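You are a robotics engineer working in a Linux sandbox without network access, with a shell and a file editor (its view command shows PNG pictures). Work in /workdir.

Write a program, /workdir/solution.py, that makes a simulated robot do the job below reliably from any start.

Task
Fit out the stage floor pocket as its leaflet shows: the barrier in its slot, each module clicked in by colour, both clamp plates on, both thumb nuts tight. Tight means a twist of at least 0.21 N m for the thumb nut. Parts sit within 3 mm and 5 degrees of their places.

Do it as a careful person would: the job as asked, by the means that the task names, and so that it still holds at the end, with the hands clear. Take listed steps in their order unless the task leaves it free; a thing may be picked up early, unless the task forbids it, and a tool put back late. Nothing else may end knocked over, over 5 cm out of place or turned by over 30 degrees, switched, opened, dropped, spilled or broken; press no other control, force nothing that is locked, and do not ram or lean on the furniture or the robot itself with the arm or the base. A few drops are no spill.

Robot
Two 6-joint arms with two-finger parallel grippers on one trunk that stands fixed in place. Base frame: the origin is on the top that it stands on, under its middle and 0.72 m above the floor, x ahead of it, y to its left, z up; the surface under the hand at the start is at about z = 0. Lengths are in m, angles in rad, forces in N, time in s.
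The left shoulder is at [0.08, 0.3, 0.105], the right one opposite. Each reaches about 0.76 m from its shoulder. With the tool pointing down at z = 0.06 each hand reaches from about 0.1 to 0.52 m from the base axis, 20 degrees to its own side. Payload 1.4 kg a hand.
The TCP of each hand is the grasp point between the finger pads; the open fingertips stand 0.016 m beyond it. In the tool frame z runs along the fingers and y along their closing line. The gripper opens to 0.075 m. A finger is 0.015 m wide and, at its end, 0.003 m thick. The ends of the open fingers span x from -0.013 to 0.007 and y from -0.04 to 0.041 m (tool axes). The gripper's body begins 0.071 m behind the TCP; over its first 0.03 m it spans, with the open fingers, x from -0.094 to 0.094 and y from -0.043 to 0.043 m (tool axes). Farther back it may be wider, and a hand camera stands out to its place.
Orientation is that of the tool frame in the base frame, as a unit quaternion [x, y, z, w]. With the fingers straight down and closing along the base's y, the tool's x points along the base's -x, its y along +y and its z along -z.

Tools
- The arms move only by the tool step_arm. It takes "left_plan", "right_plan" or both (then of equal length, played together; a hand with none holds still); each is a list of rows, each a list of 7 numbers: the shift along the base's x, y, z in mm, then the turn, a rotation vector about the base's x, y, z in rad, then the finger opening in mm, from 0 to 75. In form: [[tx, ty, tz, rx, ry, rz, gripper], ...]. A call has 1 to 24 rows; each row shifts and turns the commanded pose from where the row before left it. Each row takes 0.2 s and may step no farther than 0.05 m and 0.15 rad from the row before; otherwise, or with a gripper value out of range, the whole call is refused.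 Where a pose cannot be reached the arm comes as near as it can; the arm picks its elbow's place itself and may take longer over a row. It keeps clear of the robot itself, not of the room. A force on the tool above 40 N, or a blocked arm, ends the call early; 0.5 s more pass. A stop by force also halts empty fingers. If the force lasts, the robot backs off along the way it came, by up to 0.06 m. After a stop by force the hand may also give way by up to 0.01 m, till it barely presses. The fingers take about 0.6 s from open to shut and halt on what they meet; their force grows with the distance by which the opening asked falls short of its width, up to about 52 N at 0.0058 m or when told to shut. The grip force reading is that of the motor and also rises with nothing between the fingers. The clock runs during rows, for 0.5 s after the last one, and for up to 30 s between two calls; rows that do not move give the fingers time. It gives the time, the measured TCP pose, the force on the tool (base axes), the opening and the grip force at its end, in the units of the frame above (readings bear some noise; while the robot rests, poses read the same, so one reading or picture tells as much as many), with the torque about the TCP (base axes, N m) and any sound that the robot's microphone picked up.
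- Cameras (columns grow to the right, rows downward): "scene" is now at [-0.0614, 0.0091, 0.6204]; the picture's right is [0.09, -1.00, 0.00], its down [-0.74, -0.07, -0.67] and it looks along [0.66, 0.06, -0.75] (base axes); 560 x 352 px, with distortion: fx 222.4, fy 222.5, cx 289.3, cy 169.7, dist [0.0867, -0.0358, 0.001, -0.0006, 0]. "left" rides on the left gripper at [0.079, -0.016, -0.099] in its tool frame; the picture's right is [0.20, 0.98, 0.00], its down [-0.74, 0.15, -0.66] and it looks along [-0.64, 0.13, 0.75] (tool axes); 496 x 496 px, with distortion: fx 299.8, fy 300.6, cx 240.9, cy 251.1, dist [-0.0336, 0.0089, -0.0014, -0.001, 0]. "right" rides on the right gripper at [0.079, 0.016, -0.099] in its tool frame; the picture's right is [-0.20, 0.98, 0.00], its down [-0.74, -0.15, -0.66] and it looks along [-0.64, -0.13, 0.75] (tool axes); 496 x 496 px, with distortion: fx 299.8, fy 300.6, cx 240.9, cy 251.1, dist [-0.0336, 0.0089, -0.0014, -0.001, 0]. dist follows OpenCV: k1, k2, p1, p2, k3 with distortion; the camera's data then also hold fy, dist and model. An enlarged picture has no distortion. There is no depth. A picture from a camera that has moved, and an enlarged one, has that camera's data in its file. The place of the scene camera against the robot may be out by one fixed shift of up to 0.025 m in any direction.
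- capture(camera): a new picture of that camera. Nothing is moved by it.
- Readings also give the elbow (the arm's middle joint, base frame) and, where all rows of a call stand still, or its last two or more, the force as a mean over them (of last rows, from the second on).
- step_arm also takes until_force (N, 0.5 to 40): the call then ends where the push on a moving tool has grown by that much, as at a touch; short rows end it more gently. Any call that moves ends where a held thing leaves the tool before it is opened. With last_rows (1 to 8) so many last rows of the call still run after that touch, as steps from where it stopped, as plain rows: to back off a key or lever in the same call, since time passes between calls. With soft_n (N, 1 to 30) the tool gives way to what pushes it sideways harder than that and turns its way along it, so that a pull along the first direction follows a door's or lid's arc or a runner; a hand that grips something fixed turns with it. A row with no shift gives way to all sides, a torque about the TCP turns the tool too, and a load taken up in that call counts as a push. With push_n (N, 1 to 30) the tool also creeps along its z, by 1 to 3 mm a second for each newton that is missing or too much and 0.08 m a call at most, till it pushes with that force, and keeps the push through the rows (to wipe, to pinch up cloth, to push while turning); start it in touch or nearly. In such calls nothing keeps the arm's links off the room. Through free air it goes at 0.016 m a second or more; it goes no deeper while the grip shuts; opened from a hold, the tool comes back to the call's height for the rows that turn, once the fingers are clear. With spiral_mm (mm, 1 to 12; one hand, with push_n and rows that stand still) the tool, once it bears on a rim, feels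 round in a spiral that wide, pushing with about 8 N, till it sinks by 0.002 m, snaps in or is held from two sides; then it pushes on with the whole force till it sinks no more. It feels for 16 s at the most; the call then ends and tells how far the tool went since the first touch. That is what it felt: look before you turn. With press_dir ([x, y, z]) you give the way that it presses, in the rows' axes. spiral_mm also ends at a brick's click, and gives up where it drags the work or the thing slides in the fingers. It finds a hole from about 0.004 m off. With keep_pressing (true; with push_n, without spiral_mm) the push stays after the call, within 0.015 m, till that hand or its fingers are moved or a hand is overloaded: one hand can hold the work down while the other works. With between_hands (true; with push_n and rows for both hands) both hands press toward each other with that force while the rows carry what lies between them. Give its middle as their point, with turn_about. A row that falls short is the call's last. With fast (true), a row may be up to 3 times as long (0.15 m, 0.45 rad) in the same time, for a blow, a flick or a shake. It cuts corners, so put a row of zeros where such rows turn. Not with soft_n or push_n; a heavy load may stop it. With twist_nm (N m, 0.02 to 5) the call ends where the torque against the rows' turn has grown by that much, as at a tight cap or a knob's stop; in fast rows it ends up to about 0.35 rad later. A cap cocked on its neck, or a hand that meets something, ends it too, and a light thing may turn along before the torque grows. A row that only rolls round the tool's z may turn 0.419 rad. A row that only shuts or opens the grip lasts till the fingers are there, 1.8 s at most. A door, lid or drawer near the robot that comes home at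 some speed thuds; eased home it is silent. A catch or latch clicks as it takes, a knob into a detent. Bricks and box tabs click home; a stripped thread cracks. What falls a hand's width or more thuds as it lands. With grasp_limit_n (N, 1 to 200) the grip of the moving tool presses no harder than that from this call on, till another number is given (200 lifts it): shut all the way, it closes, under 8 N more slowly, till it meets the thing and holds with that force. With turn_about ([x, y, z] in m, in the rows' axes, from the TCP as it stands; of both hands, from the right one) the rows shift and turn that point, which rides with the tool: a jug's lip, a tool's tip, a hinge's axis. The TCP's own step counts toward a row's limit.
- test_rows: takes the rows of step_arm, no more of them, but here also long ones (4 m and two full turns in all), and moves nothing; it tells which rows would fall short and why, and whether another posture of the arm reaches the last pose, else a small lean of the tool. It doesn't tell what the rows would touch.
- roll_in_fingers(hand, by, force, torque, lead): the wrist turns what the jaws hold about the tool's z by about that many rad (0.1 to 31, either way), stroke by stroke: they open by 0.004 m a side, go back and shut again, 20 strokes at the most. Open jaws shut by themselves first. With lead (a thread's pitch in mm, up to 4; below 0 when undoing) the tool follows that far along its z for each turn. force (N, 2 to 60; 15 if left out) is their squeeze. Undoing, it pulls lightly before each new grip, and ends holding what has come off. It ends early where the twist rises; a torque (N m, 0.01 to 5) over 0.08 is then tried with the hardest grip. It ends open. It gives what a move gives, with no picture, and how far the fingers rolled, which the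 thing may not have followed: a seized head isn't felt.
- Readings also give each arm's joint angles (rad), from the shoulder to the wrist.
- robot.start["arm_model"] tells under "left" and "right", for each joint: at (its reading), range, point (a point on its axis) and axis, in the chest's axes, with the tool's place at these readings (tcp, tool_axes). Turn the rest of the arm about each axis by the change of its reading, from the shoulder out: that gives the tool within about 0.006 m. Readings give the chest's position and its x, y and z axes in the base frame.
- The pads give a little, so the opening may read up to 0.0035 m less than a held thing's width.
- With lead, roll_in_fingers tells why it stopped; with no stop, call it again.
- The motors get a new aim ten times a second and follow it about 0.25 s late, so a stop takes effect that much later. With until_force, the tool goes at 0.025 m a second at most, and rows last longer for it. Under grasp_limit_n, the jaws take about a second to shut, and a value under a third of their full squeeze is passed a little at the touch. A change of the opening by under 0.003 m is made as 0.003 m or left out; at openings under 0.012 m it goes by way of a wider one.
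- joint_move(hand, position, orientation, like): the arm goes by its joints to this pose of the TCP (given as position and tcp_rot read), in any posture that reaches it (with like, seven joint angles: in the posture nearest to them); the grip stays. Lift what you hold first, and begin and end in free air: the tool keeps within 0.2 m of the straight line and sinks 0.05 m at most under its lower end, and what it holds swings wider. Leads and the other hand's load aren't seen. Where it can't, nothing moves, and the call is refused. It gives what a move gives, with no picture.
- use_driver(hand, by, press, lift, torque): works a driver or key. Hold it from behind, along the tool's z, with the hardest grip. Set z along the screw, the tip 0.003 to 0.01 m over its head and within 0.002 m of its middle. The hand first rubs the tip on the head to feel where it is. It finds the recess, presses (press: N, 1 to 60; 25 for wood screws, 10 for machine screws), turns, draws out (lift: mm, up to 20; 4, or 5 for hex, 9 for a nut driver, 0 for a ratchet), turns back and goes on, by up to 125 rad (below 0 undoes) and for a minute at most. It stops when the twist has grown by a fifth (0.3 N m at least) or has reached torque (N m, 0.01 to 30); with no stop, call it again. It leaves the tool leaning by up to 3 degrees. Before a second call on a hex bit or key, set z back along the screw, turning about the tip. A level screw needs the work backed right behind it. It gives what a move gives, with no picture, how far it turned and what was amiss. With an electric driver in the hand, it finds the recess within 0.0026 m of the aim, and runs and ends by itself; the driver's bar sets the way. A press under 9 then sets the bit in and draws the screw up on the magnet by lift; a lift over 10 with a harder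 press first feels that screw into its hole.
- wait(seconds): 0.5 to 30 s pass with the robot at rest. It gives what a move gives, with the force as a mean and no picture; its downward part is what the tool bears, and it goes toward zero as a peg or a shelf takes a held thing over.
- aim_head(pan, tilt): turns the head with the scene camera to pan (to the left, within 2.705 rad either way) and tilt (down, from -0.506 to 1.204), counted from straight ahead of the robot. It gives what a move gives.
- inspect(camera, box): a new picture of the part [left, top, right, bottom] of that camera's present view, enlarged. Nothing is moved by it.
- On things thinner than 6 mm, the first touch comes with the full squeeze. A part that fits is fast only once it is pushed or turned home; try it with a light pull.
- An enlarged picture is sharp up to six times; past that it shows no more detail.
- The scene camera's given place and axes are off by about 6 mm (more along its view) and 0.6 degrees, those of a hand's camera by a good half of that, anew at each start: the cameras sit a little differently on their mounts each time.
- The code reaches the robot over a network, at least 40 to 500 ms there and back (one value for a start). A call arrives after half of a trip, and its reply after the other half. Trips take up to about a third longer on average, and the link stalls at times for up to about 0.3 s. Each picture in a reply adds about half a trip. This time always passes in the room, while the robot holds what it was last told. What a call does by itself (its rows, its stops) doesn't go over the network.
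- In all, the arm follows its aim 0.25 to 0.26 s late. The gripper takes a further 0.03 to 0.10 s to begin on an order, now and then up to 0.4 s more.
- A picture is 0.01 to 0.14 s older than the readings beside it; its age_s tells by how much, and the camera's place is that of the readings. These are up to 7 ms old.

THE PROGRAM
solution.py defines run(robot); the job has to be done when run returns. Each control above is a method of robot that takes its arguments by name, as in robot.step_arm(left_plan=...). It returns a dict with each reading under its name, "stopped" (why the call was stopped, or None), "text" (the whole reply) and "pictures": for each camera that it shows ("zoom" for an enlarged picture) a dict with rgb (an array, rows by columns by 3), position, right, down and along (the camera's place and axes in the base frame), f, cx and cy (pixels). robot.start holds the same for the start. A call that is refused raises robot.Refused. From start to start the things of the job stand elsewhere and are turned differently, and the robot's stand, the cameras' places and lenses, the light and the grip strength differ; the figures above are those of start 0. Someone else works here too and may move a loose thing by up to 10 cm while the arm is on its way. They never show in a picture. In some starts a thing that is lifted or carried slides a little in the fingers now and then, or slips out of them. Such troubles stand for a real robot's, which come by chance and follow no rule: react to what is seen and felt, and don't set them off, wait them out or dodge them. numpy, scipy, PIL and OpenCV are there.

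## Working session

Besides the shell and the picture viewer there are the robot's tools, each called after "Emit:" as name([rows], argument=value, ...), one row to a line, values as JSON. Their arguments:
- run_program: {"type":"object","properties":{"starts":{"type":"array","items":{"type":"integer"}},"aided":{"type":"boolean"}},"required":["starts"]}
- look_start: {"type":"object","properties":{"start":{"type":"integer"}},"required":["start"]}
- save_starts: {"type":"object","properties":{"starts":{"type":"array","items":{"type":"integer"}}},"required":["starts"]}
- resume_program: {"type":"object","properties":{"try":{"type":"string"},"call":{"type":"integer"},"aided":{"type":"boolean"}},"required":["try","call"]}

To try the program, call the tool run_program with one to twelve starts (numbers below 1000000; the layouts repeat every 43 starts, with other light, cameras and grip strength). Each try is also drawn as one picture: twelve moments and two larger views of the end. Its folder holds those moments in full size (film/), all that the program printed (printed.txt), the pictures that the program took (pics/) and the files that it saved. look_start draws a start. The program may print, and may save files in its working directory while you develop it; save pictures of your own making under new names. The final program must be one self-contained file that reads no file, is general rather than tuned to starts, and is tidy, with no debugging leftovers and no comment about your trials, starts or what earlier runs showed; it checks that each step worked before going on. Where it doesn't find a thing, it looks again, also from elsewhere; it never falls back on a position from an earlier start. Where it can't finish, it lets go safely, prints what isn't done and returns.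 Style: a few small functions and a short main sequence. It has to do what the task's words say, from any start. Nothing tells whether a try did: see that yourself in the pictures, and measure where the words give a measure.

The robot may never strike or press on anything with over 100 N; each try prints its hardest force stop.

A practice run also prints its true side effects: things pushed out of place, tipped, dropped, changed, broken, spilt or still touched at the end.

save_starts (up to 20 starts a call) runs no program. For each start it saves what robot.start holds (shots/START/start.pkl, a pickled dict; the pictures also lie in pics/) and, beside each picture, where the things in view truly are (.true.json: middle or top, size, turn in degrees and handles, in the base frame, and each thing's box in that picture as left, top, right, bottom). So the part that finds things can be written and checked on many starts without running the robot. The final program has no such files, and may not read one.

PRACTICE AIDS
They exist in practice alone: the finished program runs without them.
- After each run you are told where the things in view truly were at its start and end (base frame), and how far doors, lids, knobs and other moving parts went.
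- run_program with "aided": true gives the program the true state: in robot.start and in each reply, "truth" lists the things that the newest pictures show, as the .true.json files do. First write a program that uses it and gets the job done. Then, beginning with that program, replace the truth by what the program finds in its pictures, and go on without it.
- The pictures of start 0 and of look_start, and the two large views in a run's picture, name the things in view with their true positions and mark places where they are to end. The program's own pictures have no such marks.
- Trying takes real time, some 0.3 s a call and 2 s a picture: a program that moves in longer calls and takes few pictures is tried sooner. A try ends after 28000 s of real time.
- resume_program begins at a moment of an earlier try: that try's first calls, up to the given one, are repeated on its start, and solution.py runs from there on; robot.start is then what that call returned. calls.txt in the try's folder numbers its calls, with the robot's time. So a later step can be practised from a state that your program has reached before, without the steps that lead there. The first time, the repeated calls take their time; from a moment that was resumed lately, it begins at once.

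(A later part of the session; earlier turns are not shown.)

```bash
cd /workdir && cat src/c_vision.py src/f_find.py
```

```text
# ---------------------------------------------------------------- pictures

# Where each paint lies, from glare to shade, in the plane of log(red / green) and log(blue / green).
PAINTS = {"red": ((0.62, -0.05), (0.85, -0.2), (1.5, -0.25)),
          "orange": ((0.32, -0.2), (0.6, -0.42), (0.8, -0.8), (0.9, -1.8)),
          "yellow": ((0.1, -0.55), (0.3, -1.2), (0.35, -2.5)),
          "green": ((-0.18, -0.15), (-1, -0.55)),
          "blue": ((-0.09, 0.3), (-0.3, 0.55), (-0.8, 0.75)),
          "purple": ((0.13, 0.25), (0.4, 0.8)),
          "grey": ((0, 0), (0.07, -0.1)),
          "wood": ((0.14, -0.23), (0.23, -0.35))}


@functools.lru_cache(None)
def paint_chart(paint):
    """Over that plane: from 1 where this paint is clearly the nearest, to -1 where another is."""
    cells = (np.stack(np.mgrid[:256, :256], -1) - 128) / 50
    tracks = {name: chain(np.c_[track, np.zeros(len(track))], 0.03)[:, :2] for name, track in PAINTS.items()}
    apart = {name: KDTree(track).query(cells)[0] for name, track in tracks.items()}
    own = apart.pop(paint)
    return np.clip((np.min(list(apart.values()), axis=0) - own) / 0.08, -1, 1).astype(np.float32)


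class View:
    """A picture, its lens, and the camera's pose: as the robot gives it, and as best known."""

    def __init__(self, picture):
        axes = np.array([picture["right"], picture["down"], picture["along"]]).T
        self.given = pose(np.array(picture["position"]) * 1000, turn_of(axes))
        self.at = self.given
        self.focal = np.array([picture["f"], picture.get("fy", picture["f"])])
        self.centre = np.array([picture["cx"], picture["cy"]])
        self.distortion = np.array(picture.get("dist", np.zeros(5)), float)
        self.rgb = cv2.GaussianBlur(picture["rgb"].astype(np.float32), (0, 0), 0.7)
        self.size = np.array(self.rgb.shape[1::-1])
        self.tint = np.ones(3)

    def votes(self, colour):
        """For each pixel: from 1 if it shows that colour, to -1 if it does not."""
        if colour in PAINTS:
            logs = np.log(self.rgb / self.tint.astype(np.float32) + 6)
            cells = np.clip((logs[..., ::2] - logs[..., 1:2]) * 50 + 128.5, 0, 255).astype(np.uint8)
            return paint_chart(colour)[cells[..., 0], cells[..., 1]]
        light = self.rgb.mean(2)
        light = light / np.median(np.r_[light[self.votes("wood") > 0], 130])
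        return np.minimum(self.votes("grey"), 5 * (light - 0.6 if colour == "white" else 0.95 - light)).clip(-1, 1)

    def pixels(self, points):
        local = carry(inv(self.at), points)
        flat = np.clip(local[..., :2] / np.maximum(local[..., 2:], 1), -1.5, 1.5)
        x, y = flat[..., 0], flat[..., 1]
        k1, k2, p1, p2, k3 = self.distortion
        r = x * x + y * y
        bent = x * k + 2 * p1 * x * y + p2 * (r + 2 * x * x), y * k + 2 * p2 * x * y + p1 * (r + 2 * y * y)
        return np.stack(bent, -1) * self.focal + self.centre

    def on_level(self, pixel, height):
        """The point at that height which the pixel shows."""
        flat = (np.reshape(pixel, (1, 1, 2)) - self.centre) / self.focal
        ray = self.at[:3, :3] @ np.r_[cv2.undistortPoints(flat, np.eye(3), self.distortion).ravel(), 1]
        return self.at[:3, 3] + ray * (height - self.at[2, 3]) / min(ray[2], -0.05)

    def within(self, pixels, margin=3):
        return ((pixels > margin) & (pixels < self.size - 1 - margin)).all(-1)

    def scale(self, point):
        """Pixels to the millimetre at that point."""
        return self.focal[0] / max(carry(inv(self.at), point)[2], 30)


def sample(image, pixels):
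    pixels = pixels.astype(np.float32)
    return cv2.remap(image, pixels[..., 0], pixels[..., 1], cv2.INTER_LINEAR, borderMode=cv2.BORDER_REPLICATE)


def polygons(view, shape, at):
    """Pixel outlines of the shape's solids, and of those patches that face the camera."""
    back = inv(view.at) @ at
    solids = []
    for solid in shape.solids:
        corners = solid.corners if carry(back, solid.corners)[:, 2].min() > 30 else solid.probes(8)
        pixels = view.pixels(carry(at, corners[carry(back, corners)[:, 2] > 10]))
        solids += [cv2.convexHull(pixels.astype(np.float32))[:, 0]] if len(pixels) else []
    eye = inv(back)[:3, 3]
    return solids, [view.pixels(carry(at, rim)) for rim, out in shape.patches if (eye - rim[0]) @ out > 0]


def fill(canvas, outlines, value=1, origin=0, zoom=1):
    for outline in outlines:
        cv2.fillConvexPoly(canvas, ((outline - origin) * zoom * 8).astype(np.int32), value, cv2.LINE_8, 3)
    return canvas


def covered(view, things):
    """The pixels that these things may cover."""
    canvas = (view.rgb.max(2) < 1).astype(np.uint8)
    for thing in things:
        fill(canvas, polygons(view, thing.shape, thing.at)[0])
    return cv2.dilate(canvas, np.ones((5, 5), np.uint8)) > 0


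def match_outline(view, votes, shape, at, slide):
    """Slide the shape's silhouette over votes for (1) and against (-1) its colour, up to that far."""
    middle = carry(at, shape.middle)
    zoom = min(1, (20 + shape.radius / 4) / shape.radius / view.scale(middle))
    solids, patches = polygons(view, shape, at)
    if not solids:
        return Match(at)
    low, high = np.vstack(solids).min(0) - 5 / zoom, np.vstack(solids).max(0) + 5 / zoom
    width, height = np.clip((high - low) * zoom + 1, 1, 400).astype(int)
    whole = fill(np.zeros((height, width), np.float32), solids, 1, low, zoom)
    painted = fill(whole.copy(), patches, 0, low, zoom)
    border = cv2.dilate(whole, np.ones((7, 7), np.uint8)) - whole
    play = int(slide * view.scale(middle) * zoom) + 1
    window = cv2.warpAffine(votes, np.c_[np.eye(2) * zoom, play - low * zoom], (width + 2 * play, height + 2 * play))
    kernel = (painted - 0.5 * border) / float(shape.area * (view.scale(middle) * zoom) ** 2)
    _, score, _, place = cv2.minMaxLoc(cv2.matchTemplate(window, kernel, cv2.TM_CCORR))
    seen_at = view.on_level(view.pixels(middle) + (np.array(place) - play) / zoom, middle[2])
    return Match(pose(seen_at - middle) @ at, score)


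def shown_edges(view, shape, at, others):
    """The shape's edge samples that should show: points, pixels, and directions across them."""
    edges = shape.edges(carry(inv(at), view.at[:3, 3]))
    points, ahead = carry(at, edges[:, :3]), carry(at, edges[:, :3] + 0.2 * edges[:, 3:])
    pixels = view.pixels(points)
    along = unit(view.pixels(ahead) - pixels)
    keep = view.within(pixels) & (carry(inv(view.at), points)[:, 2] > 15)
    keep[keep] = ~hidden(view.at[:3, 3], points[keep], others)
    return points[keep], pixels[keep], along[keep] @ np.array([[0, 1], [-1, 0]])


def steps_across(view, pixels, across, reach):
    """Where, and how strongly, the colour steps within reach across each edge sample."""
    offsets = np.arange(-reach - 1, reach + 1.1, 0.5)
    track = pixels[:, None] + offsets[:, None] * across[:, None]
    along = across[:, None] @ np.array([[0, 1], [-1, 0]])
    profile = sum(sample(view.rgb, track + k * along) for k in (-1.2, 0, 1.2)) / 3
    slope = norm(profile[:, 2:] - profile[:, :-2], axis=2)
    before, here, after = slope[:, :-2], slope[:, 1:-1], slope[:, 2:]
    strength = here / np.sqrt(profile[:, 2:-2].mean(2) + 20)
    place = offsets[2:-2] + 0.25 * (before - after) / np.minimum(before - 2 * here + after, -1e-6)
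    return place, np.where((here > before) & (here >= after), np.clip(strength - 0.25, 0, 1), 0)


class Match:
    """A pose fitted to a picture, how well the picture bears it out, and on how many edge samples."""

    def __init__(self, at, support=0.0, count=0):
        self.at, self.support, self.count = at, support, count

    def __lt__(self, other):
        return self.support < other.support


def match_edges(view, shape, guess, doubt, others=(), reach=6, start=None, pivot=None):
    """Fit a pose to the picture's edges. Doubt is the guess's spread: three shifts, three turns."""
    pivot = carry(guess, shape.middle) if pivot is None else pivot
    doubt = np.asarray(doubt, float)
    doubt = np.diag(doubt) if doubt.ndim == 1 else doubt
    prior = inv(doubt @ doubt.T)
    at = guess if start is None else start
    while True:
        points, pixels, across = shown_edges(view, shape, at, others)
        if len(points) < 12:
            return Match(guess)
        place, strength = steps_across(view, pixels, across, reach)
        centre = carry(at @ inv(guess), pivot)
        rate = np.stack([dot(view.pixels(points + 0.1 * axis) - pixels, across) / 0.1 for axis in (X, Y, Z)], 1)
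        rate = np.c_[rate, np.cross(points - centre, rate)]
        strayed = np.r_[centre - pivot, turn_of(at @ inv(guess))]
        step, rows = np.zeros(6), np.arange(len(points))
        for width in reach / 2, reach / 3, reach / 4:
            weights = strength * np.exp(-0.5 * ((place - (rate @ step)[:, None]) / width) ** 2)
            best = weights.argmax(1)
            weight, wanted = weights[rows, best], place[rows, best]
            weighted = rate.T * weight / max(width, 1) ** 2
            step = np.linalg.solve(weighted @ rate + prior, weighted @ wanted - prior @ strayed)
        at = pose(step[:3]) @ turn_about(centre, step[3:]) @ at
        if reach <= 2:
            near = np.abs(wanted - rate @ step) < 1
            return Match(at, np.mean(near * np.minimum(4 * strength[rows, best], 1)), len(points))
        reach = max(round(reach * 0.7), 2)


def seek_edges(view, shape, guess, doubt, others=(), pivot=None):
    """As match_edges, but first trying many poses within the doubt of the guess."""
    pivot = carry(guess, shape.middle) if pivot is None else pivot
    doubt = np.asarray(doubt, float)
    doubt = np.diag(doubt) if doubt.ndim == 1 else doubt
    points, pixels, across = shown_edges(view, shape, guess, others)
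    if len(points) < 12:
        return Match(guess)
    chance = np.random.default_rng(0)
    some = chance.permutation(len(points))[:250]
    sector = np.round(np.arctan2(across[some, 1], across[some, 0]) / np.pi * 8).astype(int) % 8
    low, high = np.clip([pixels.min(0) - 100, pixels.max(0) + 100], 0, view.size - 1).astype(int)
    tone = np.sqrt(view.rgb[low[1]:high[1] + 1, low[0]:high[0] + 1] + 4)
    dx, dy = cv2.Sobel(tone, -1, 1, 0) / 8, cv2.Sobel(tone, -1, 0, 1) / 8
    slopes = np.minimum([norm(dx * np.cos(a) + dy * np.sin(a), axis=2)
                         for a in np.arange(8, dtype=np.float32) * np.pi / 8], 0.8)
    slopes = np.maximum(slopes - 0.7 * np.roll(slopes, 4, 0) - 0.04, 0)
    trials = chance.normal(size=(2500, 6)) @ doubt.T
    for blur, spread in (4, 0.35), (3, 0.2), (2.5, 0.1), (1.5, 0):
        maps = np.array([cv2.GaussianBlur(slope, (0, 0), blur) for slope in slopes])
        score = []
        for batch in np.array_split(trials, len(trials) // 200):
            turns = Rotation.from_rotvec(batch[:, 3:]).as_matrix().transpose(0, 2, 1)
            pixels = view.pixels((points[some] - pivot) @ turns + pivot + batch[:, None, :3])
            column, row = (np.clip(pixels.round(), low, high) - low).astype(int).transpose(2, 0, 1)
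            score += list((maps[sector, row, column] * view.within(pixels)).mean(1))
        best = trials[np.argsort(score)[:-13:-1]]
        trials = np.vstack([best, np.repeat(best, 70, 0) + spread * chance.normal(size=(840, 6)) @ doubt.T])
    start = pose(best[0, :3]) @ turn_about(pivot, best[0, 3:]) @ guess
    return match_edges(view, shape, guess, 2 * doubt, others, 4, start, pivot)


def seek_wider(view, shape, guess, doubt, others=(), pivot=None):
    """As seek_edges, but going farther from the guess if nothing is found near it."""
    found = seek_edges(view, shape, guess, doubt, others, pivot)
    if found.support < 0.55:
        found = max(found, seek_edges(view, shape, guess, 4 * np.array(doubt), others, pivot))
    return found


def find_pocket(view, middle, reach, yaws):
    """The pocket's pose in the view's frame, by matching a drawing of it to the levelled picture."""
    cell, size = 4, 100
    steps = np.arange(-reach - 200, reach + 200, cell)
    grid = np.stack(np.meshgrid(middle[0] + steps, middle[1] + steps, [DECK], indexing="ij"), -1)
    level = sample(cv2.GaussianBlur(view.rgb, (0, 0), 0.6), view.pixels(grid[:, :, 0]))
    paints = {"orange": (235, 120, 50), "white": (240, 240, 240), "red": (200, 50, 45),
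              "blue": (50, 90, 190), "yellow": (235, 205, 60), "green": (50, 145, 75)}
    drawing = [((0, 0, 270, 160), (150, 150, 150)), ((0, -75, 270, 10), paints["yellow"]), ((0, 0, 200, 5), (40,) * 3)]
    for y, colours in LABELS.items():
        for x, colour in zip(COLUMNS, colours):
            drawing += [((x, y, 36, 36), (55,) * 3), ((x, np.sign(y) * 20, 32, 12), paints[colour])]
    contrast = np.array([[0.33, 0.8, 0.5], [0.33, -0.8, 0.5], [0.33, 0, -1]], np.float32)
    found = []
    for yaw in yaws:
        template = np.full((size, size, 3), (190, 155, 105), np.uint8)
        for (x, y, width, depth), paint in drawing:
            corners = carry(pose(turn=yaw * Z), oblong(x, y, 0, width, depth))[:, 1::-1] / cell + size // 2
            cv2.fillConvexPoly(template, (corners * 16).astype(np.int32), paint, cv2.LINE_8, 4)
        fine = [cv2.GaussianBlur(a, (0, 0), 1) - cv2.GaussianBlur(a, (0, 0), 6)
                for a in (level @ contrast, template.astype(np.float32) @ contrast)]
        _, score, _, (column, row) = cv2.minMaxLoc(cv2.matchTemplate(*fine, cv2.TM_CCOEFF_NORMED))
        found.append((score, yaw, *grid[row + size // 2, column + size // 2, 0, :2]))
    score, yaw, x, y = max(found)
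    return Match(pose((x, y, 0), yaw * Z), score)


def stitch(tiles):
    """One picture from enlarged parts of the same view; black where none of them reaches."""
    focal = tiles[0]["f"]
    spans = [(np.array([(0, 0), tile["rgb"].shape[1::-1]]) - (tile["cx"], tile["cy"])) * focal / tile["f"]
             for tile in tiles]
    low, high = np.min(spans, (0, 1)), np.max(spans, (0, 1))
    width, height = (high - low).astype(int)
    canvas = np.zeros((height, width, 3), np.uint8)
    for tile, span in zip(tiles, spans):
        warp = np.c_[np.eye(2) * focal / tile["f"], span[0] - low]
        cv2.warpAffine(tile["rgb"], warp, (width, height), canvas, cv2.INTER_CUBIC, cv2.BORDER_TRANSPARENT)
    return dict(tiles[0], rgb=canvas, cx=-low[0], cy=-low[1])
# ---------------------------------------------------------------- finding things

def sight_pocket(cell, arm, view, free=True):
    """Fit the pocket to a hand camera's picture, and so learn where that hand truly is."""
    others = cell.things(cell.pocket, *cell.fitted()) + [arm.body()]
    others += [Thing(arm.held.shape, arm.carried())] if arm.held else []
    shape, eye = Assembly([cell.pocket] + cell.fitted()), view.at[:3, 3]
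    if not arm.sightings:
        rough = find_pocket(view, (0, 0), 70, np.arange(-9, 10, 3) * DEG).at
        found = seek_edges(view, shape, rough, np.r_[4, 4, 7, np.array([2.5, 2.5, 1.5]) * DEG], others)
    elif len(shown_edges(view, shape, np.eye(4), others)[0]) < 120:
        return False
    else:
        found = seek_edges(view, shape, np.eye(4), (1.2 if free else 1.6) * arm.doubt(), others, eye)
    note("pocket", arm.name, found.support, found.count, change(view.at, inv(found.at) @ view.at) * D57)  #dev
    if found.support < 0.6 or found.count < 100:
        return False
    view.at = inv(found.at) @ view.at
    if free:
        arm.learn(view.at)
    arm.trust(view.at)
    return True


def deck_tint(view, others):
    """The colour cast of a picture, from the pocket's grey top."""
    points = np.array([(x, y, DECK) for x in (-125, -70, 70, 125) for y in (-60, -40, -10, 10, 40, 70)], float)
    pixels = view.pixels(points)
    pixels = pixels[view.within(pixels) & ~hidden(view.at[:3, 3], points, others)]
    grey = np.median(sample(view.rgb, pixels[None])[0], axis=0)
    return grey / grey.mean()


def lying_poses(shape, ways):
    """The shape's poses, over the origin, in these ways of lying."""
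    for tip, lean, repeat, height in ways:
        at = pose(turn=lean * DEG * Y) @ pose(turn=tip * DEG * X) @ pose(-shape.middle)
        at = raised(at, height - carry(at, shape.corners)[:, 2].min())
        for yaw in np.arange(0, repeat, 15 if shape.radius < 50 else 6) * DEG:
            yield pose(turn=yaw * Z) @ at


def colour_votes(view, colour, blind):
    return np.where(covered(view, blind), 0, view.votes(colour)).astype(np.float32)


def detect(view, part, blind, ways, near=None, askew=False):
    """Things like that part that lie in one of these ways in the picture, the best first."""
    shape, votes = part.shape, colour_votes(view, part.colour, blind)
    mask = cv2.morphologyEx((votes > 0).astype(np.uint8), cv2.MORPH_OPEN, np.ones((2, 2)))
    _, _, stats, centres = cv2.connectedComponentsWithStats(mask)
    poses, found = list(lying_poses(shape, ways)), []
    for (*_, width, height, area), centre in zip(stats[1:], centres[1:]):
        place = view.on_level(centre, carry(poses[0], shape.middle)[2])
        scale = view.scale(place)
        slide = min(max(width, height) / scale / 2, 150)
        away = norm(place[:2]) - 520 if near is None else norm(place[:2] - near[:2])
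        if area > 0.12 * shape.area * scale ** 2 and away < 130 + slide:
            tries = [pose(view.on_level(centre, carry(at, shape.middle)[2]) * (1, 1, 0)) @ at for at in poses]
            tries = sorted((match_outline(view, votes, shape, at, slide) for at in tries), reverse=True)
            count = 40 if askew else 24 if shape.blanks else 8
            found += [refine(view, votes, shape, m.at, blind, askew) for m in tries[:count] if m.support > 0.15]
    best = []
    for match in sorted(found, reverse=True):
        if all(norm(carry(match.at, shape.middle) - carry(m.at, shape.middle)) > shape.radius for m in best):
            best.append(match)
    return best


def looseness(shape, at):
    """How far out a first guess of the pose of a thing that lies askew may be."""
    turns = np.minimum(5 / norm(np.ptp(shape.corners, axis=0) / 2 * (1 - np.eye(3)), axis=1), 9 * DEG)
    return np.kron(np.eye(2), at[:3, :3]) * np.r_[5, 5, 5, turns]


def refine(view, votes, shape, at, others, askew=False):
    """Fit a lying thing by its edges; the support sums up what edges and colour say for it."""
    doubt = looseness(shape, at) if askew else (4, 4, 2, 0.4 * DEG, 0.4 * DEG, min(4 / shape.radius, 10 * DEG))
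    at = match_outline(view, votes, shape, at, 12).at
    fit = match_edges(view, shape, at, doubt, others, int(np.clip(5 * view.scale(at[:3, 3]), 4, 9)))
    usual = len(shape.edges(np.array([300, 400, 900])))
    edges = (2 * fit.support - 1) * min(fit.count / usual, 1.1)
    flaws = sum(blotches(view, fit.at @ side, others) for side in shape.blanks)
    return Match(fit.at, (edges + match_outline(view, votes, shape, fit.at, 0).support) / 2 - flaws, fit.count)


def lookalikes(part, others):
    """Those of the things that may show the part's colour, and on which it does not lie."""
    return [thing for thing in others if thing.colour in (None, part.colour) and thing.shape is not POCKET]


def detect_askew(view, part, others, heights, near):
    """The best match for a part that has fallen on or against other things, its lowest point at such a height."""
    ways = [(*way, height) for height in heights for way in part.askew]
    found = detect(view, part, lookalikes(part, others), ways, near, askew=True)
    note("askew", part, [round(float(m.support), 2) for m in found[:4]], found[0].at if found else None)  #dev
    return max(found, default=Match(None))


def settled(view, shape, at, things):
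    """The pose moved along the line of sight, to as low as the table and these things let it be."""
    eye, lowest = view.at[:3, 3], carry(at, shape.corners)[:, 2].min()
    ray = carry(at, shape.middle) - eye
    for height in range(0, 90, 3):
        there = Thing(shape, pose(ray * (height - lowest) / ray[2]) @ at)
        if min(gap_between(there, thing, 5) for thing in things) > -3:
            if not hidden(eye, there.middle()[None], things).any():
                break
    return there.at


def levelled(part, at, surely=False):
    """The pose in which the part lies squarely on the table or on its stand, if it is nearly so."""
    up = np.round(at[2, :3]) if np.abs(at[2, :3]).max() > 0.9 else at[2, :3]
    square = turn_about(carry(at, part.shape.middle), np.cross(at[:3, :3] @ up, Z)) @ at
    lowest = carry(square, part.shape.corners)[:, 2].min()
    square = raised(square, min(0, part.laid_at, key=lambda level: abs(level - lowest)) - lowest)
    return square if surely or apart(at, square, part.shape) < 12 and up @ at[2, :3] > 0.985 else at


def apart(first, second, shape):
    """How far the shape's farthest corner moves between two poses."""
    return norm(carry(first, shape.corners) - carry(second, shape.corners), axis=1).max()


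def blotches(view, side, others):
    """How far the square round the origin of that frame falls short of being blank."""
    points = carry(side, np.stack(np.meshgrid(range(-12, 13, 2), range(-12, 13, 2), [0]), -1)[:, :, 0])
    pixels, flat = view.pixels(points), points.reshape(-1, 3)
    if unit(view.at[:3, 3] - side[:3, 3]) @ side[:3, 2] < 0.45 or hidden(view.at[:3, 3], flat[::6], others).any():
        return 0
    light = sample(view.rgb, pixels).max(2)
    dips = 1 - (light + 25) / (cv2.medianBlur(light, 5) + 25)
    return min(np.clip(dips - 0.1, 0, 0.2).sum() / 3, 0.4)


def find_leaflet(view, blind):
    """The leaflet's pose, from where its white sheet meets the table behind the pocket."""
    votes = colour_votes(view, "white", blind)
    tries = [match_outline(view, votes, LEAFLET, pose((0, 165, 0), yaw * DEG * Z), 220)
             for yaw in range(-30, 31, 3)]
    return max(match_outline(view, votes, LEAFLET, match.at, 40) for match in tries)
```

```bash
cd /workdir && cat src/d_arm.py src/e_way.py
```

```text
# ---------------------------------------------------------------- the arms

SIDES = {"left": 1, "right": -1}
LOW = np.array([-2.4, -1.3, 0.7, -1.45, 0.15, -2.0])
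HIGH = np.array([1.5, 1.9, 2.95, 1.485, 2.99, 2.0])
FRICTION = np.array([0.38, 1.1, 1.05, 1.05, 1.05, 0.85]) * DEG
STIFFNESS = np.array([80, 80, 80, 80, 12, 12]) * 1000.0
OFFSET_DOUBT = np.r_[15, 15, np.full(6, 2.5 * DEG)]
PLAY_DOUBT = np.r_[1, 1, 1, np.full(3, 0.3 * DEG)]
PARKED = np.array([-1.95, 0.15, 1.55, 1.42, np.pi / 2, 0])


def links(side, q):
    """The frames of shoulder, elbow, wrist and tool in the robot's base frame."""
    shoulder = pose((60, 300 * side, 0), -side * q[0] * Z) @ pose((20, 0, 105), q[1] * Y)
    elbow = shoulder @ pose((0, 0, 264), (q[2] - np.pi / 2) * Y)
    wrist = elbow @ pose((245, 0, 60), q[3] * Y)
    flange = wrist @ pose((74, 0, 0), side * (q[4] - np.pi / 2) * Z) @ pose((166.4, 0, 0), -side * q[5] * X)
    return shoulder, elbow, wrist, flange @ pose((0, 0, -44), np.pi / 2 * Y)


def joints_for(side, T):
    """The joint angles for one or many tool poses in the base frame, whatever the joints' limits."""
    x, y, z, place = (T[..., :3, k] for k in range(4))
    wrist = place - 44 * x - 166.4 * z - (60, 300 * side, 105)
    yaw = np.arctan2(wrist[..., 1], wrist[..., 0])
    out = np.stack([np.cos(yaw), np.sin(yaw), 0 * yaw], -1)
    pitch = np.arctan2(-z[..., 2], dot(z, out))
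    up = out * np.sin(pitch)[..., None] + Z * np.cos(pitch)[..., None]
    far, high = dot(wrist, out) - 20 - 74 * np.cos(pitch), wrist[..., 2] + 74 * np.sin(pitch)
    forearm = np.hypot(245, 60)
    bend = np.arccos(np.clip((far ** 2 + high ** 2 - 264 ** 2 - forearm ** 2) / (2 * 264 * forearm), -1, 1))
    shoulder = np.arctan2(far, high) - np.arctan2(forearm * np.sin(bend), 264 + forearm * np.cos(bend))
    elbow = bend + np.arctan2(60, 245)
    lean = np.arcsin(np.clip(dot(z, np.cross(Z, out)), -1, 1))
    return np.stack([-side * yaw, shoulder, elbow, pitch - shoulder - elbow + np.pi / 2,
                     np.pi / 2 + side * lean, -side * np.arctan2(dot(y, up), -dot(x, up))], -1)


class Arm:
    """One arm: moves it against its joints' friction, and knows where its hand truly is."""

    def __init__(self, robot, name, base):
        self.robot, self.name, self.side = robot, name, SIDES[name]
        self.base = self.rough_base = base
        self.sightings, self.spread = [], np.diag(OFFSET_DOUBT ** 2)
        self.offset, self.play, self.lead, self.lean = np.zeros((4, 6))
        self.opening, self.heard = 75, ""
        self.held = self.held_gap = self.grasp = None
        self.read(robot.start)
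        self.given_mount = inv(self.as_read(self.q)) @ View(robot.start["pictures"][name]).given
        self.mount, self.tint = self.given_mount, np.ones(3)

    def as_read(self, q):
        return links(self.side, q)[-1]

    def tool(self, q=None):
        return self.base @ self.as_read((self.q if q is None else q) + self.offset + self.play)

    def carried(self):
        return self.tool() @ self.grasp

    def solve(self, tool):
        return joints_for(self.side, inv(self.base) @ tool) - self.offset - self.play

    def reach(self, tool):
        """As solve, but where the wrist's range ends the tool leans outward about its TCP."""
        axis = unit(np.cross(tool[:3, 3] - self.foot(), Z))
        for lean in np.arange(0, 70, 1.5) * DEG:
            q = self.solve(turn_about(tool[:3, 3], lean * axis) @ tool)
            if q[3] <= HIGH[3] and q[2] >= LOW[2]:
                break
        return np.clip(q, LOW, HIGH)

    def foot(self):
        return carry(self.base, (60, 300 * self.side, 0))

    def fixtures(self):
        feet = [Thing(ARM_FOOT, self.base @ pose((60, 300 * side, 0))) for side in SIDES.values()]
        return feet + [Thing(POST, self.base)]

    def read(self, reply):
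        q = np.delete(reply[self.name + "_joint angles"], 2)
        place = self.as_read(q)[:3, 3]
        rate = np.array([self.as_read(q + 1e-4 * e)[:3, 3] - place for e in np.eye(6)]).T / 1e-4
        miss = np.array(reply[self.name + "_position"]) * 1000 - place
        self.q = q + rate.T @ np.linalg.solve(rate @ rate.T + 1e4 * np.eye(3), miss)
        self.gap = reply[self.name + "_finger_gap"] * 1000
        self.force = self.base[:3, :3] @ reply[self.name + "_contact_force"]  #dev
        self.moment = self.base[:3, :3] @ reply[self.name + "_moment"]  #dev
        self.reply = reply
        self.listen(reply)

    def listen(self, reply):
        self.heard += " ".join(re.findall(r"heard: .*", reply["text"]))

    def rows(self, aims):
        poses = [self.as_read(q) for q in [self.q + self.lead] + list(aims)]
        return [[*map(float, change(a, b)), float(self.opening)] for a, b in zip(poses, poses[1:])]

    def refusals(self, path):
        """The places in a path of up to 24 postures at which the robot would keep from meeting itself."""
        reply = self.robot.test_rows(**{self.name + "_plan": self.rows(path)})
        short = str(reply.get(self.name + " hand would fall short", ""))
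        return [int(row) - 1 for row in re.findall(r"\d+", short.split("(")[0])]

    def send(self, aims, rests=0, **options):
        """Take the commanded joint angles through the aims; tells whether all rows were run."""
        steps = [self.q + self.lead]
        start = self.q  #dev
        for goal in aims:
            step = change(self.as_read(steps[-1]), self.as_read(goal))
            count = int(max(norm(step[:3]) / 40, norm(step[3:]) / 0.142, np.abs(goal - steps[-1]).max() / 0.142)) + 1
            steps += list(np.linspace(steps[-1], goal, count + 1)[1:])
        steps += steps[-1:] * rests
        rows = self.rows(steps[1:])
        for first in range(0, len(rows), 24):
            self.read(self.robot.step_arm(**{self.name + "_plan": rows[first:first + 24]}, **options))
            note("call", self, start, steps[-1], len(rows), options)  #dev
            halted = self.reply["stopped"] or any("reach" in key for key in self.reply)
            self.lead = np.zeros(6) if halted else steps[:first + 25][-1] - self.q
            if self.held and (self.gap < self.held_gap / 2 or "held thing left" in self.reply["text"]):
                self.lose()
            bent = re.search(r"row (\d+): joint 4 at its end", self.reply["text"])
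            if bent and not self.reply["stopped"]:
                rest = np.array(steps[first + int(bent[1]):])
                rest[:, 3] = rest[:, 3].clip(max=min(rest[0, 3], self.q[3]) - 0.02)
                return rest[0, 3] > HIGH[3] - 0.15 and self.send(rest, **options)
            if halted:
                return False
        return True

    def take(self, part, across):
        """Note that the fingers have shut across the part, and so have squared and centred it."""
        grasp = inv(self.tool()) @ part.at
        self.held, self.held_gap = part, self.gap
        self.grasp = turn_about(10 * Z, np.cross(grasp[:3, :3] @ across, Y)) @ grasp
        self.grasp[:3, 3] -= Y * (carry(self.grasp, part.shape.middle) @ Y)

    def lose(self):
        part, self.held, self.lean = self.held, None, np.zeros(6)
        part.lose(carry(self.carried(), part.shape.middle))
        raise Trouble(f"the {part} has slipped out of the fingers")

    def follow(self, path, rests=1, push=None, **options):
        """Take the joints themselves along the path, leading each by what its friction holds back.

        With a push (N), the hand is taken to be in touch, and comes to press so by the path's end.
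        """
        q, lead, aims = self.q, np.clip(self.lead - self.lean, -FRICTION, FRICTION), []
        lean = np.zeros(6) if push is None else self.lean_for(path[-1], push)
        for goal, share in zip(path, np.linspace(0, 1, len(path) + 1)[1:]):
            moving = np.abs(goal - q) > 0.1 * DEG
            lead = np.where(moving, np.sign(goal - q) * FRICTION, lead)
            q = np.where(moving, goal, q)
            aims.append(q + lead + self.lean + share * (lean - self.lean))
        done = self.send(aims, rests, **options)
        if done and push is None:
            self.lead = np.clip((self.lead + lead) / 2, -FRICTION, FRICTION)
        self.lean = lean * done
        return done

    def go(self, *tools, step=8, **options):
        """Move the tool in straight lines through these poses."""
        path = []
        for start, end in zip((self.tool(),) + tools, tools):
            path += straight(self, start, end, step)
        return self.follow(path, **options)

    def settle(self, tool):
        """Move the tool there, and make up for what the joints' friction leaves over."""
        for _ in range(3):
            if norm(change(tool, self.tool())[:3]) > 2.5:
                self.go(tool)

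    def is_parked(self):
        return np.abs(self.q - PARKED).max() < 0.15

    def bring(self, *places, **options):
        """Move what the hand holds through these poses."""
        return self.go(*(at @ inv(self.grasp) for at in places), **options)

    def open(self, width):
        self.opening = float(np.clip(width, 0, 75))
        self.send([], 2)

    def lean_for(self, q, force):
        """How far the joints' aims must lie beyond q to press so with the fingertips, or with what they hold."""
        point = carry(self.grasp, self.held.tip) if self.held else 16 * Z
        rate = np.array([carry(self.tool(q + 1e-4 * e) - self.tool(q), point) for e in np.eye(6)]) / 1e-4
        return rate @ force / STIFFNESS

    def relax(self):
        """Stop pressing."""
        self.send([self.q + self.lead / 2, self.q], 1)
        self.lean = np.zeros(6)

    def capture(self, box=None):
        """A picture from the hand camera, placed by the arm's readings at that moment."""
        reply = self.robot.inspect(camera=self.name, box=box) if box else self.robot.capture(camera=self.name)
        view = View(reply["pictures"]["zoom" if box else self.name])
        q = joints_for(self.side, view.given @ inv(self.given_mount))
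        self.lead, self.q = self.lead + self.q - q, q
        self.listen(reply)
        view.at, view.tint = self.tool() @ self.mount, self.tint
        note("view", self, reply)  #dev
        return view

    def body(self):
        """The hand as it stands in its own camera's way."""
        return Thing(Shape(hand_shape(self.side, round(self.gap)).solids[:-1]), self.tool())

    def limbs(self):
        shoulder, elbow = links(self.side, self.q + self.offset)[:2]
        return [Thing(UPPER_ARM, self.base @ shoulder), Thing(FOREARM, self.base @ elbow), self.body()]

    def camera_if(self, errors, q):
        return pose((*errors[:2], 0)) @ self.rough_base @ self.as_read(q + errors[2:]) @ self.mount

    def errors(self):
        return np.r_[(self.base - self.rough_base)[:2, 3], self.offset]

    def doubt(self):
        """How far the camera's pose may be out, as the root of its covariance."""
        errors = self.errors()
        rate = np.array([change(self.camera_if(errors, self.q), self.camera_if(errors + 1e-4 * e, self.q))
                         for e in np.eye(8)]).T / 1e-4
        return np.linalg.cholesky(rate @ self.spread @ rate.T + np.diag(PLAY_DOUBT ** 2))

    def learn(self, camera):
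        """Take the camera's true pose: refit the joints' offsets to all such poses, and call the rest play."""
        self.sightings = [(q, at) for q, at in self.sightings if np.abs(q - self.q).max() > 0.25][-20:]
        self.sightings.append((self.q, camera))

        def misses(errors):
            return np.concatenate([errors / OFFSET_DOUBT] + [
                change(self.camera_if(errors, q), at) / PLAY_DOUBT for q, at in self.sightings])

        fit = least_squares(misses, self.errors(), x_scale=OFFSET_DOUBT, loss="soft_l1", f_scale=2, max_nfev=8)
        self.base, self.offset = pose((*fit.x[:2], 0)) @ self.rough_base, fit.x[2:]
        self.spread = inv(fit.jac.T @ fit.jac)

    def trust(self, camera):
        self.play = joints_for(self.side, inv(self.base) @ camera @ inv(self.mount)) - self.q - self.offset

    def find_mount(self):
        """Find where the camera truly sits on the hand, from the outline of the open fingers."""
        view = self.capture()
        view.at = self.given_mount
        outline = [chain((np.add(FINGER_OUTLINE, (0, self.gap / 2, 0)) * (1, s, 1)), 2) for s in (-1, 1)]
        doubt = np.kron(np.eye(2), view.at[:3, :3]) * (2.5, 2.5, 4.5, 0.003, 0.003, 0.003)
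        found = seek_edges(view, Shape(PALM, outline), np.eye(4), doubt, pivot=view.at[:3, 3])
        note("mount", self.name, found.support, change(self.given_mount, inv(found.at) @ self.given_mount))  #dev
        if found.support > 0.6:
            self.mount = inv(found.at) @ self.given_mount
        return found.support > 0.6
# ---------------------------------------------------------------- finding the way

def clearance(arm, q, things, gap=None, enough=30):
    """The least distance from the hand, and from what it holds, to the things, the robot and the table."""
    tool = arm.tool(q)
    checks = [(Thing(hand_shape(arm.side, round(max(arm.opening, arm.gap) if gap is None else gap)), tool), [])]
    if arm.held and gap is None:
        upper_arm = Thing(UPPER_ARM, arm.base @ links(arm.side, q + arm.offset)[0])
        checks.append((Thing(arm.held.shape, tool @ arm.grasp), [upper_arm]))
    for body, more in checks:
        enough = min(enough, 2.5 * carry(body.at, body.shape.corners)[:, 2].min())
        for thing in things + arm.fixtures() + more:
            if norm(body.middle() - thing.middle()) < body.shape.radius + thing.shape.radius + enough:
                enough = min(enough, gap_between(body, thing, max(enough, 1)))
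    return enough


def straight(arm, start, end, step=8):
    """Joint angles along a straight move of the tool."""
    whole = change(start, end)
    count = int(max(norm(whole[:3]), 150 * norm(whole[3:])) / step) + 1
    return [arm.reach(moved(start, whole * share)) for share in np.arange(1, count + 1) / count]


def way_out(arm, q, height, radius):
    """Joint angles from q on: straight up to that height, then in to that distance from the arm's foot."""
    start = arm.tool(q)
    over = raised(start, max(height - start[2, 3], 0))
    out = (over[:3, 3] - arm.foot()) * (1, 1, 0)
    inside = pose(-unit(out) * max(norm(out) - radius, 0)) @ over
    return [q] + [q for a, b in ((start, over), (over, inside)) if norm(a - b) > 1 for q in straight(arm, a, b, 20)]


def thinned(path, count):
    return [path[k] for k in np.unique(np.linspace(0, len(path) - 1, count).round().astype(int))]


def route(arm, goal, things):
    """A way for the joints to the goal: up, across and down, as low and as direct as is safe."""
    tight = min(clearance(arm, q, things, enough=7) for q in (arm.q, goal))
    found = []
    for radius, height in itertools.product((900, 330, 230), (0, 90, 120, 150, 190, 250)):
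        out, back = way_out(arm, arm.q, height, radius), way_out(arm, goal, height, radius)
        across = list(np.linspace(out[-1], back[-1], int(np.abs(back[-1] - out[-1]).max() / 0.08) + 2))
        room = 20
        for q in across:
            room = room if room < -3 else min(room, clearance(arm, q, things, enough=20))
        if room >= -3:
            scrape = tight - 2 - min(clearance(arm, q, things, enough=7) for q in out + back)
            path = out[1:-1] + across + back[-2::-1]
            if scrape < 5 and not arm.refusals(thinned(path, 24)):
                found.append((min(room, 20 if scrape <= 0 else -scrape), -len(found), path))
                if found[-1][0] >= 20:
                    break
    if not found:
        raise Trouble("there is no free way")
    note("route", arm.name, max(found)[0], radius, height)  #dev
    return max(found)[2]


def pointing_down(place, bearing):
    """The tool's pose with the fingers straight down and the camera on that side."""
    return pose(place, bearing * Z) @ pose(turn=np.pi * X)
```

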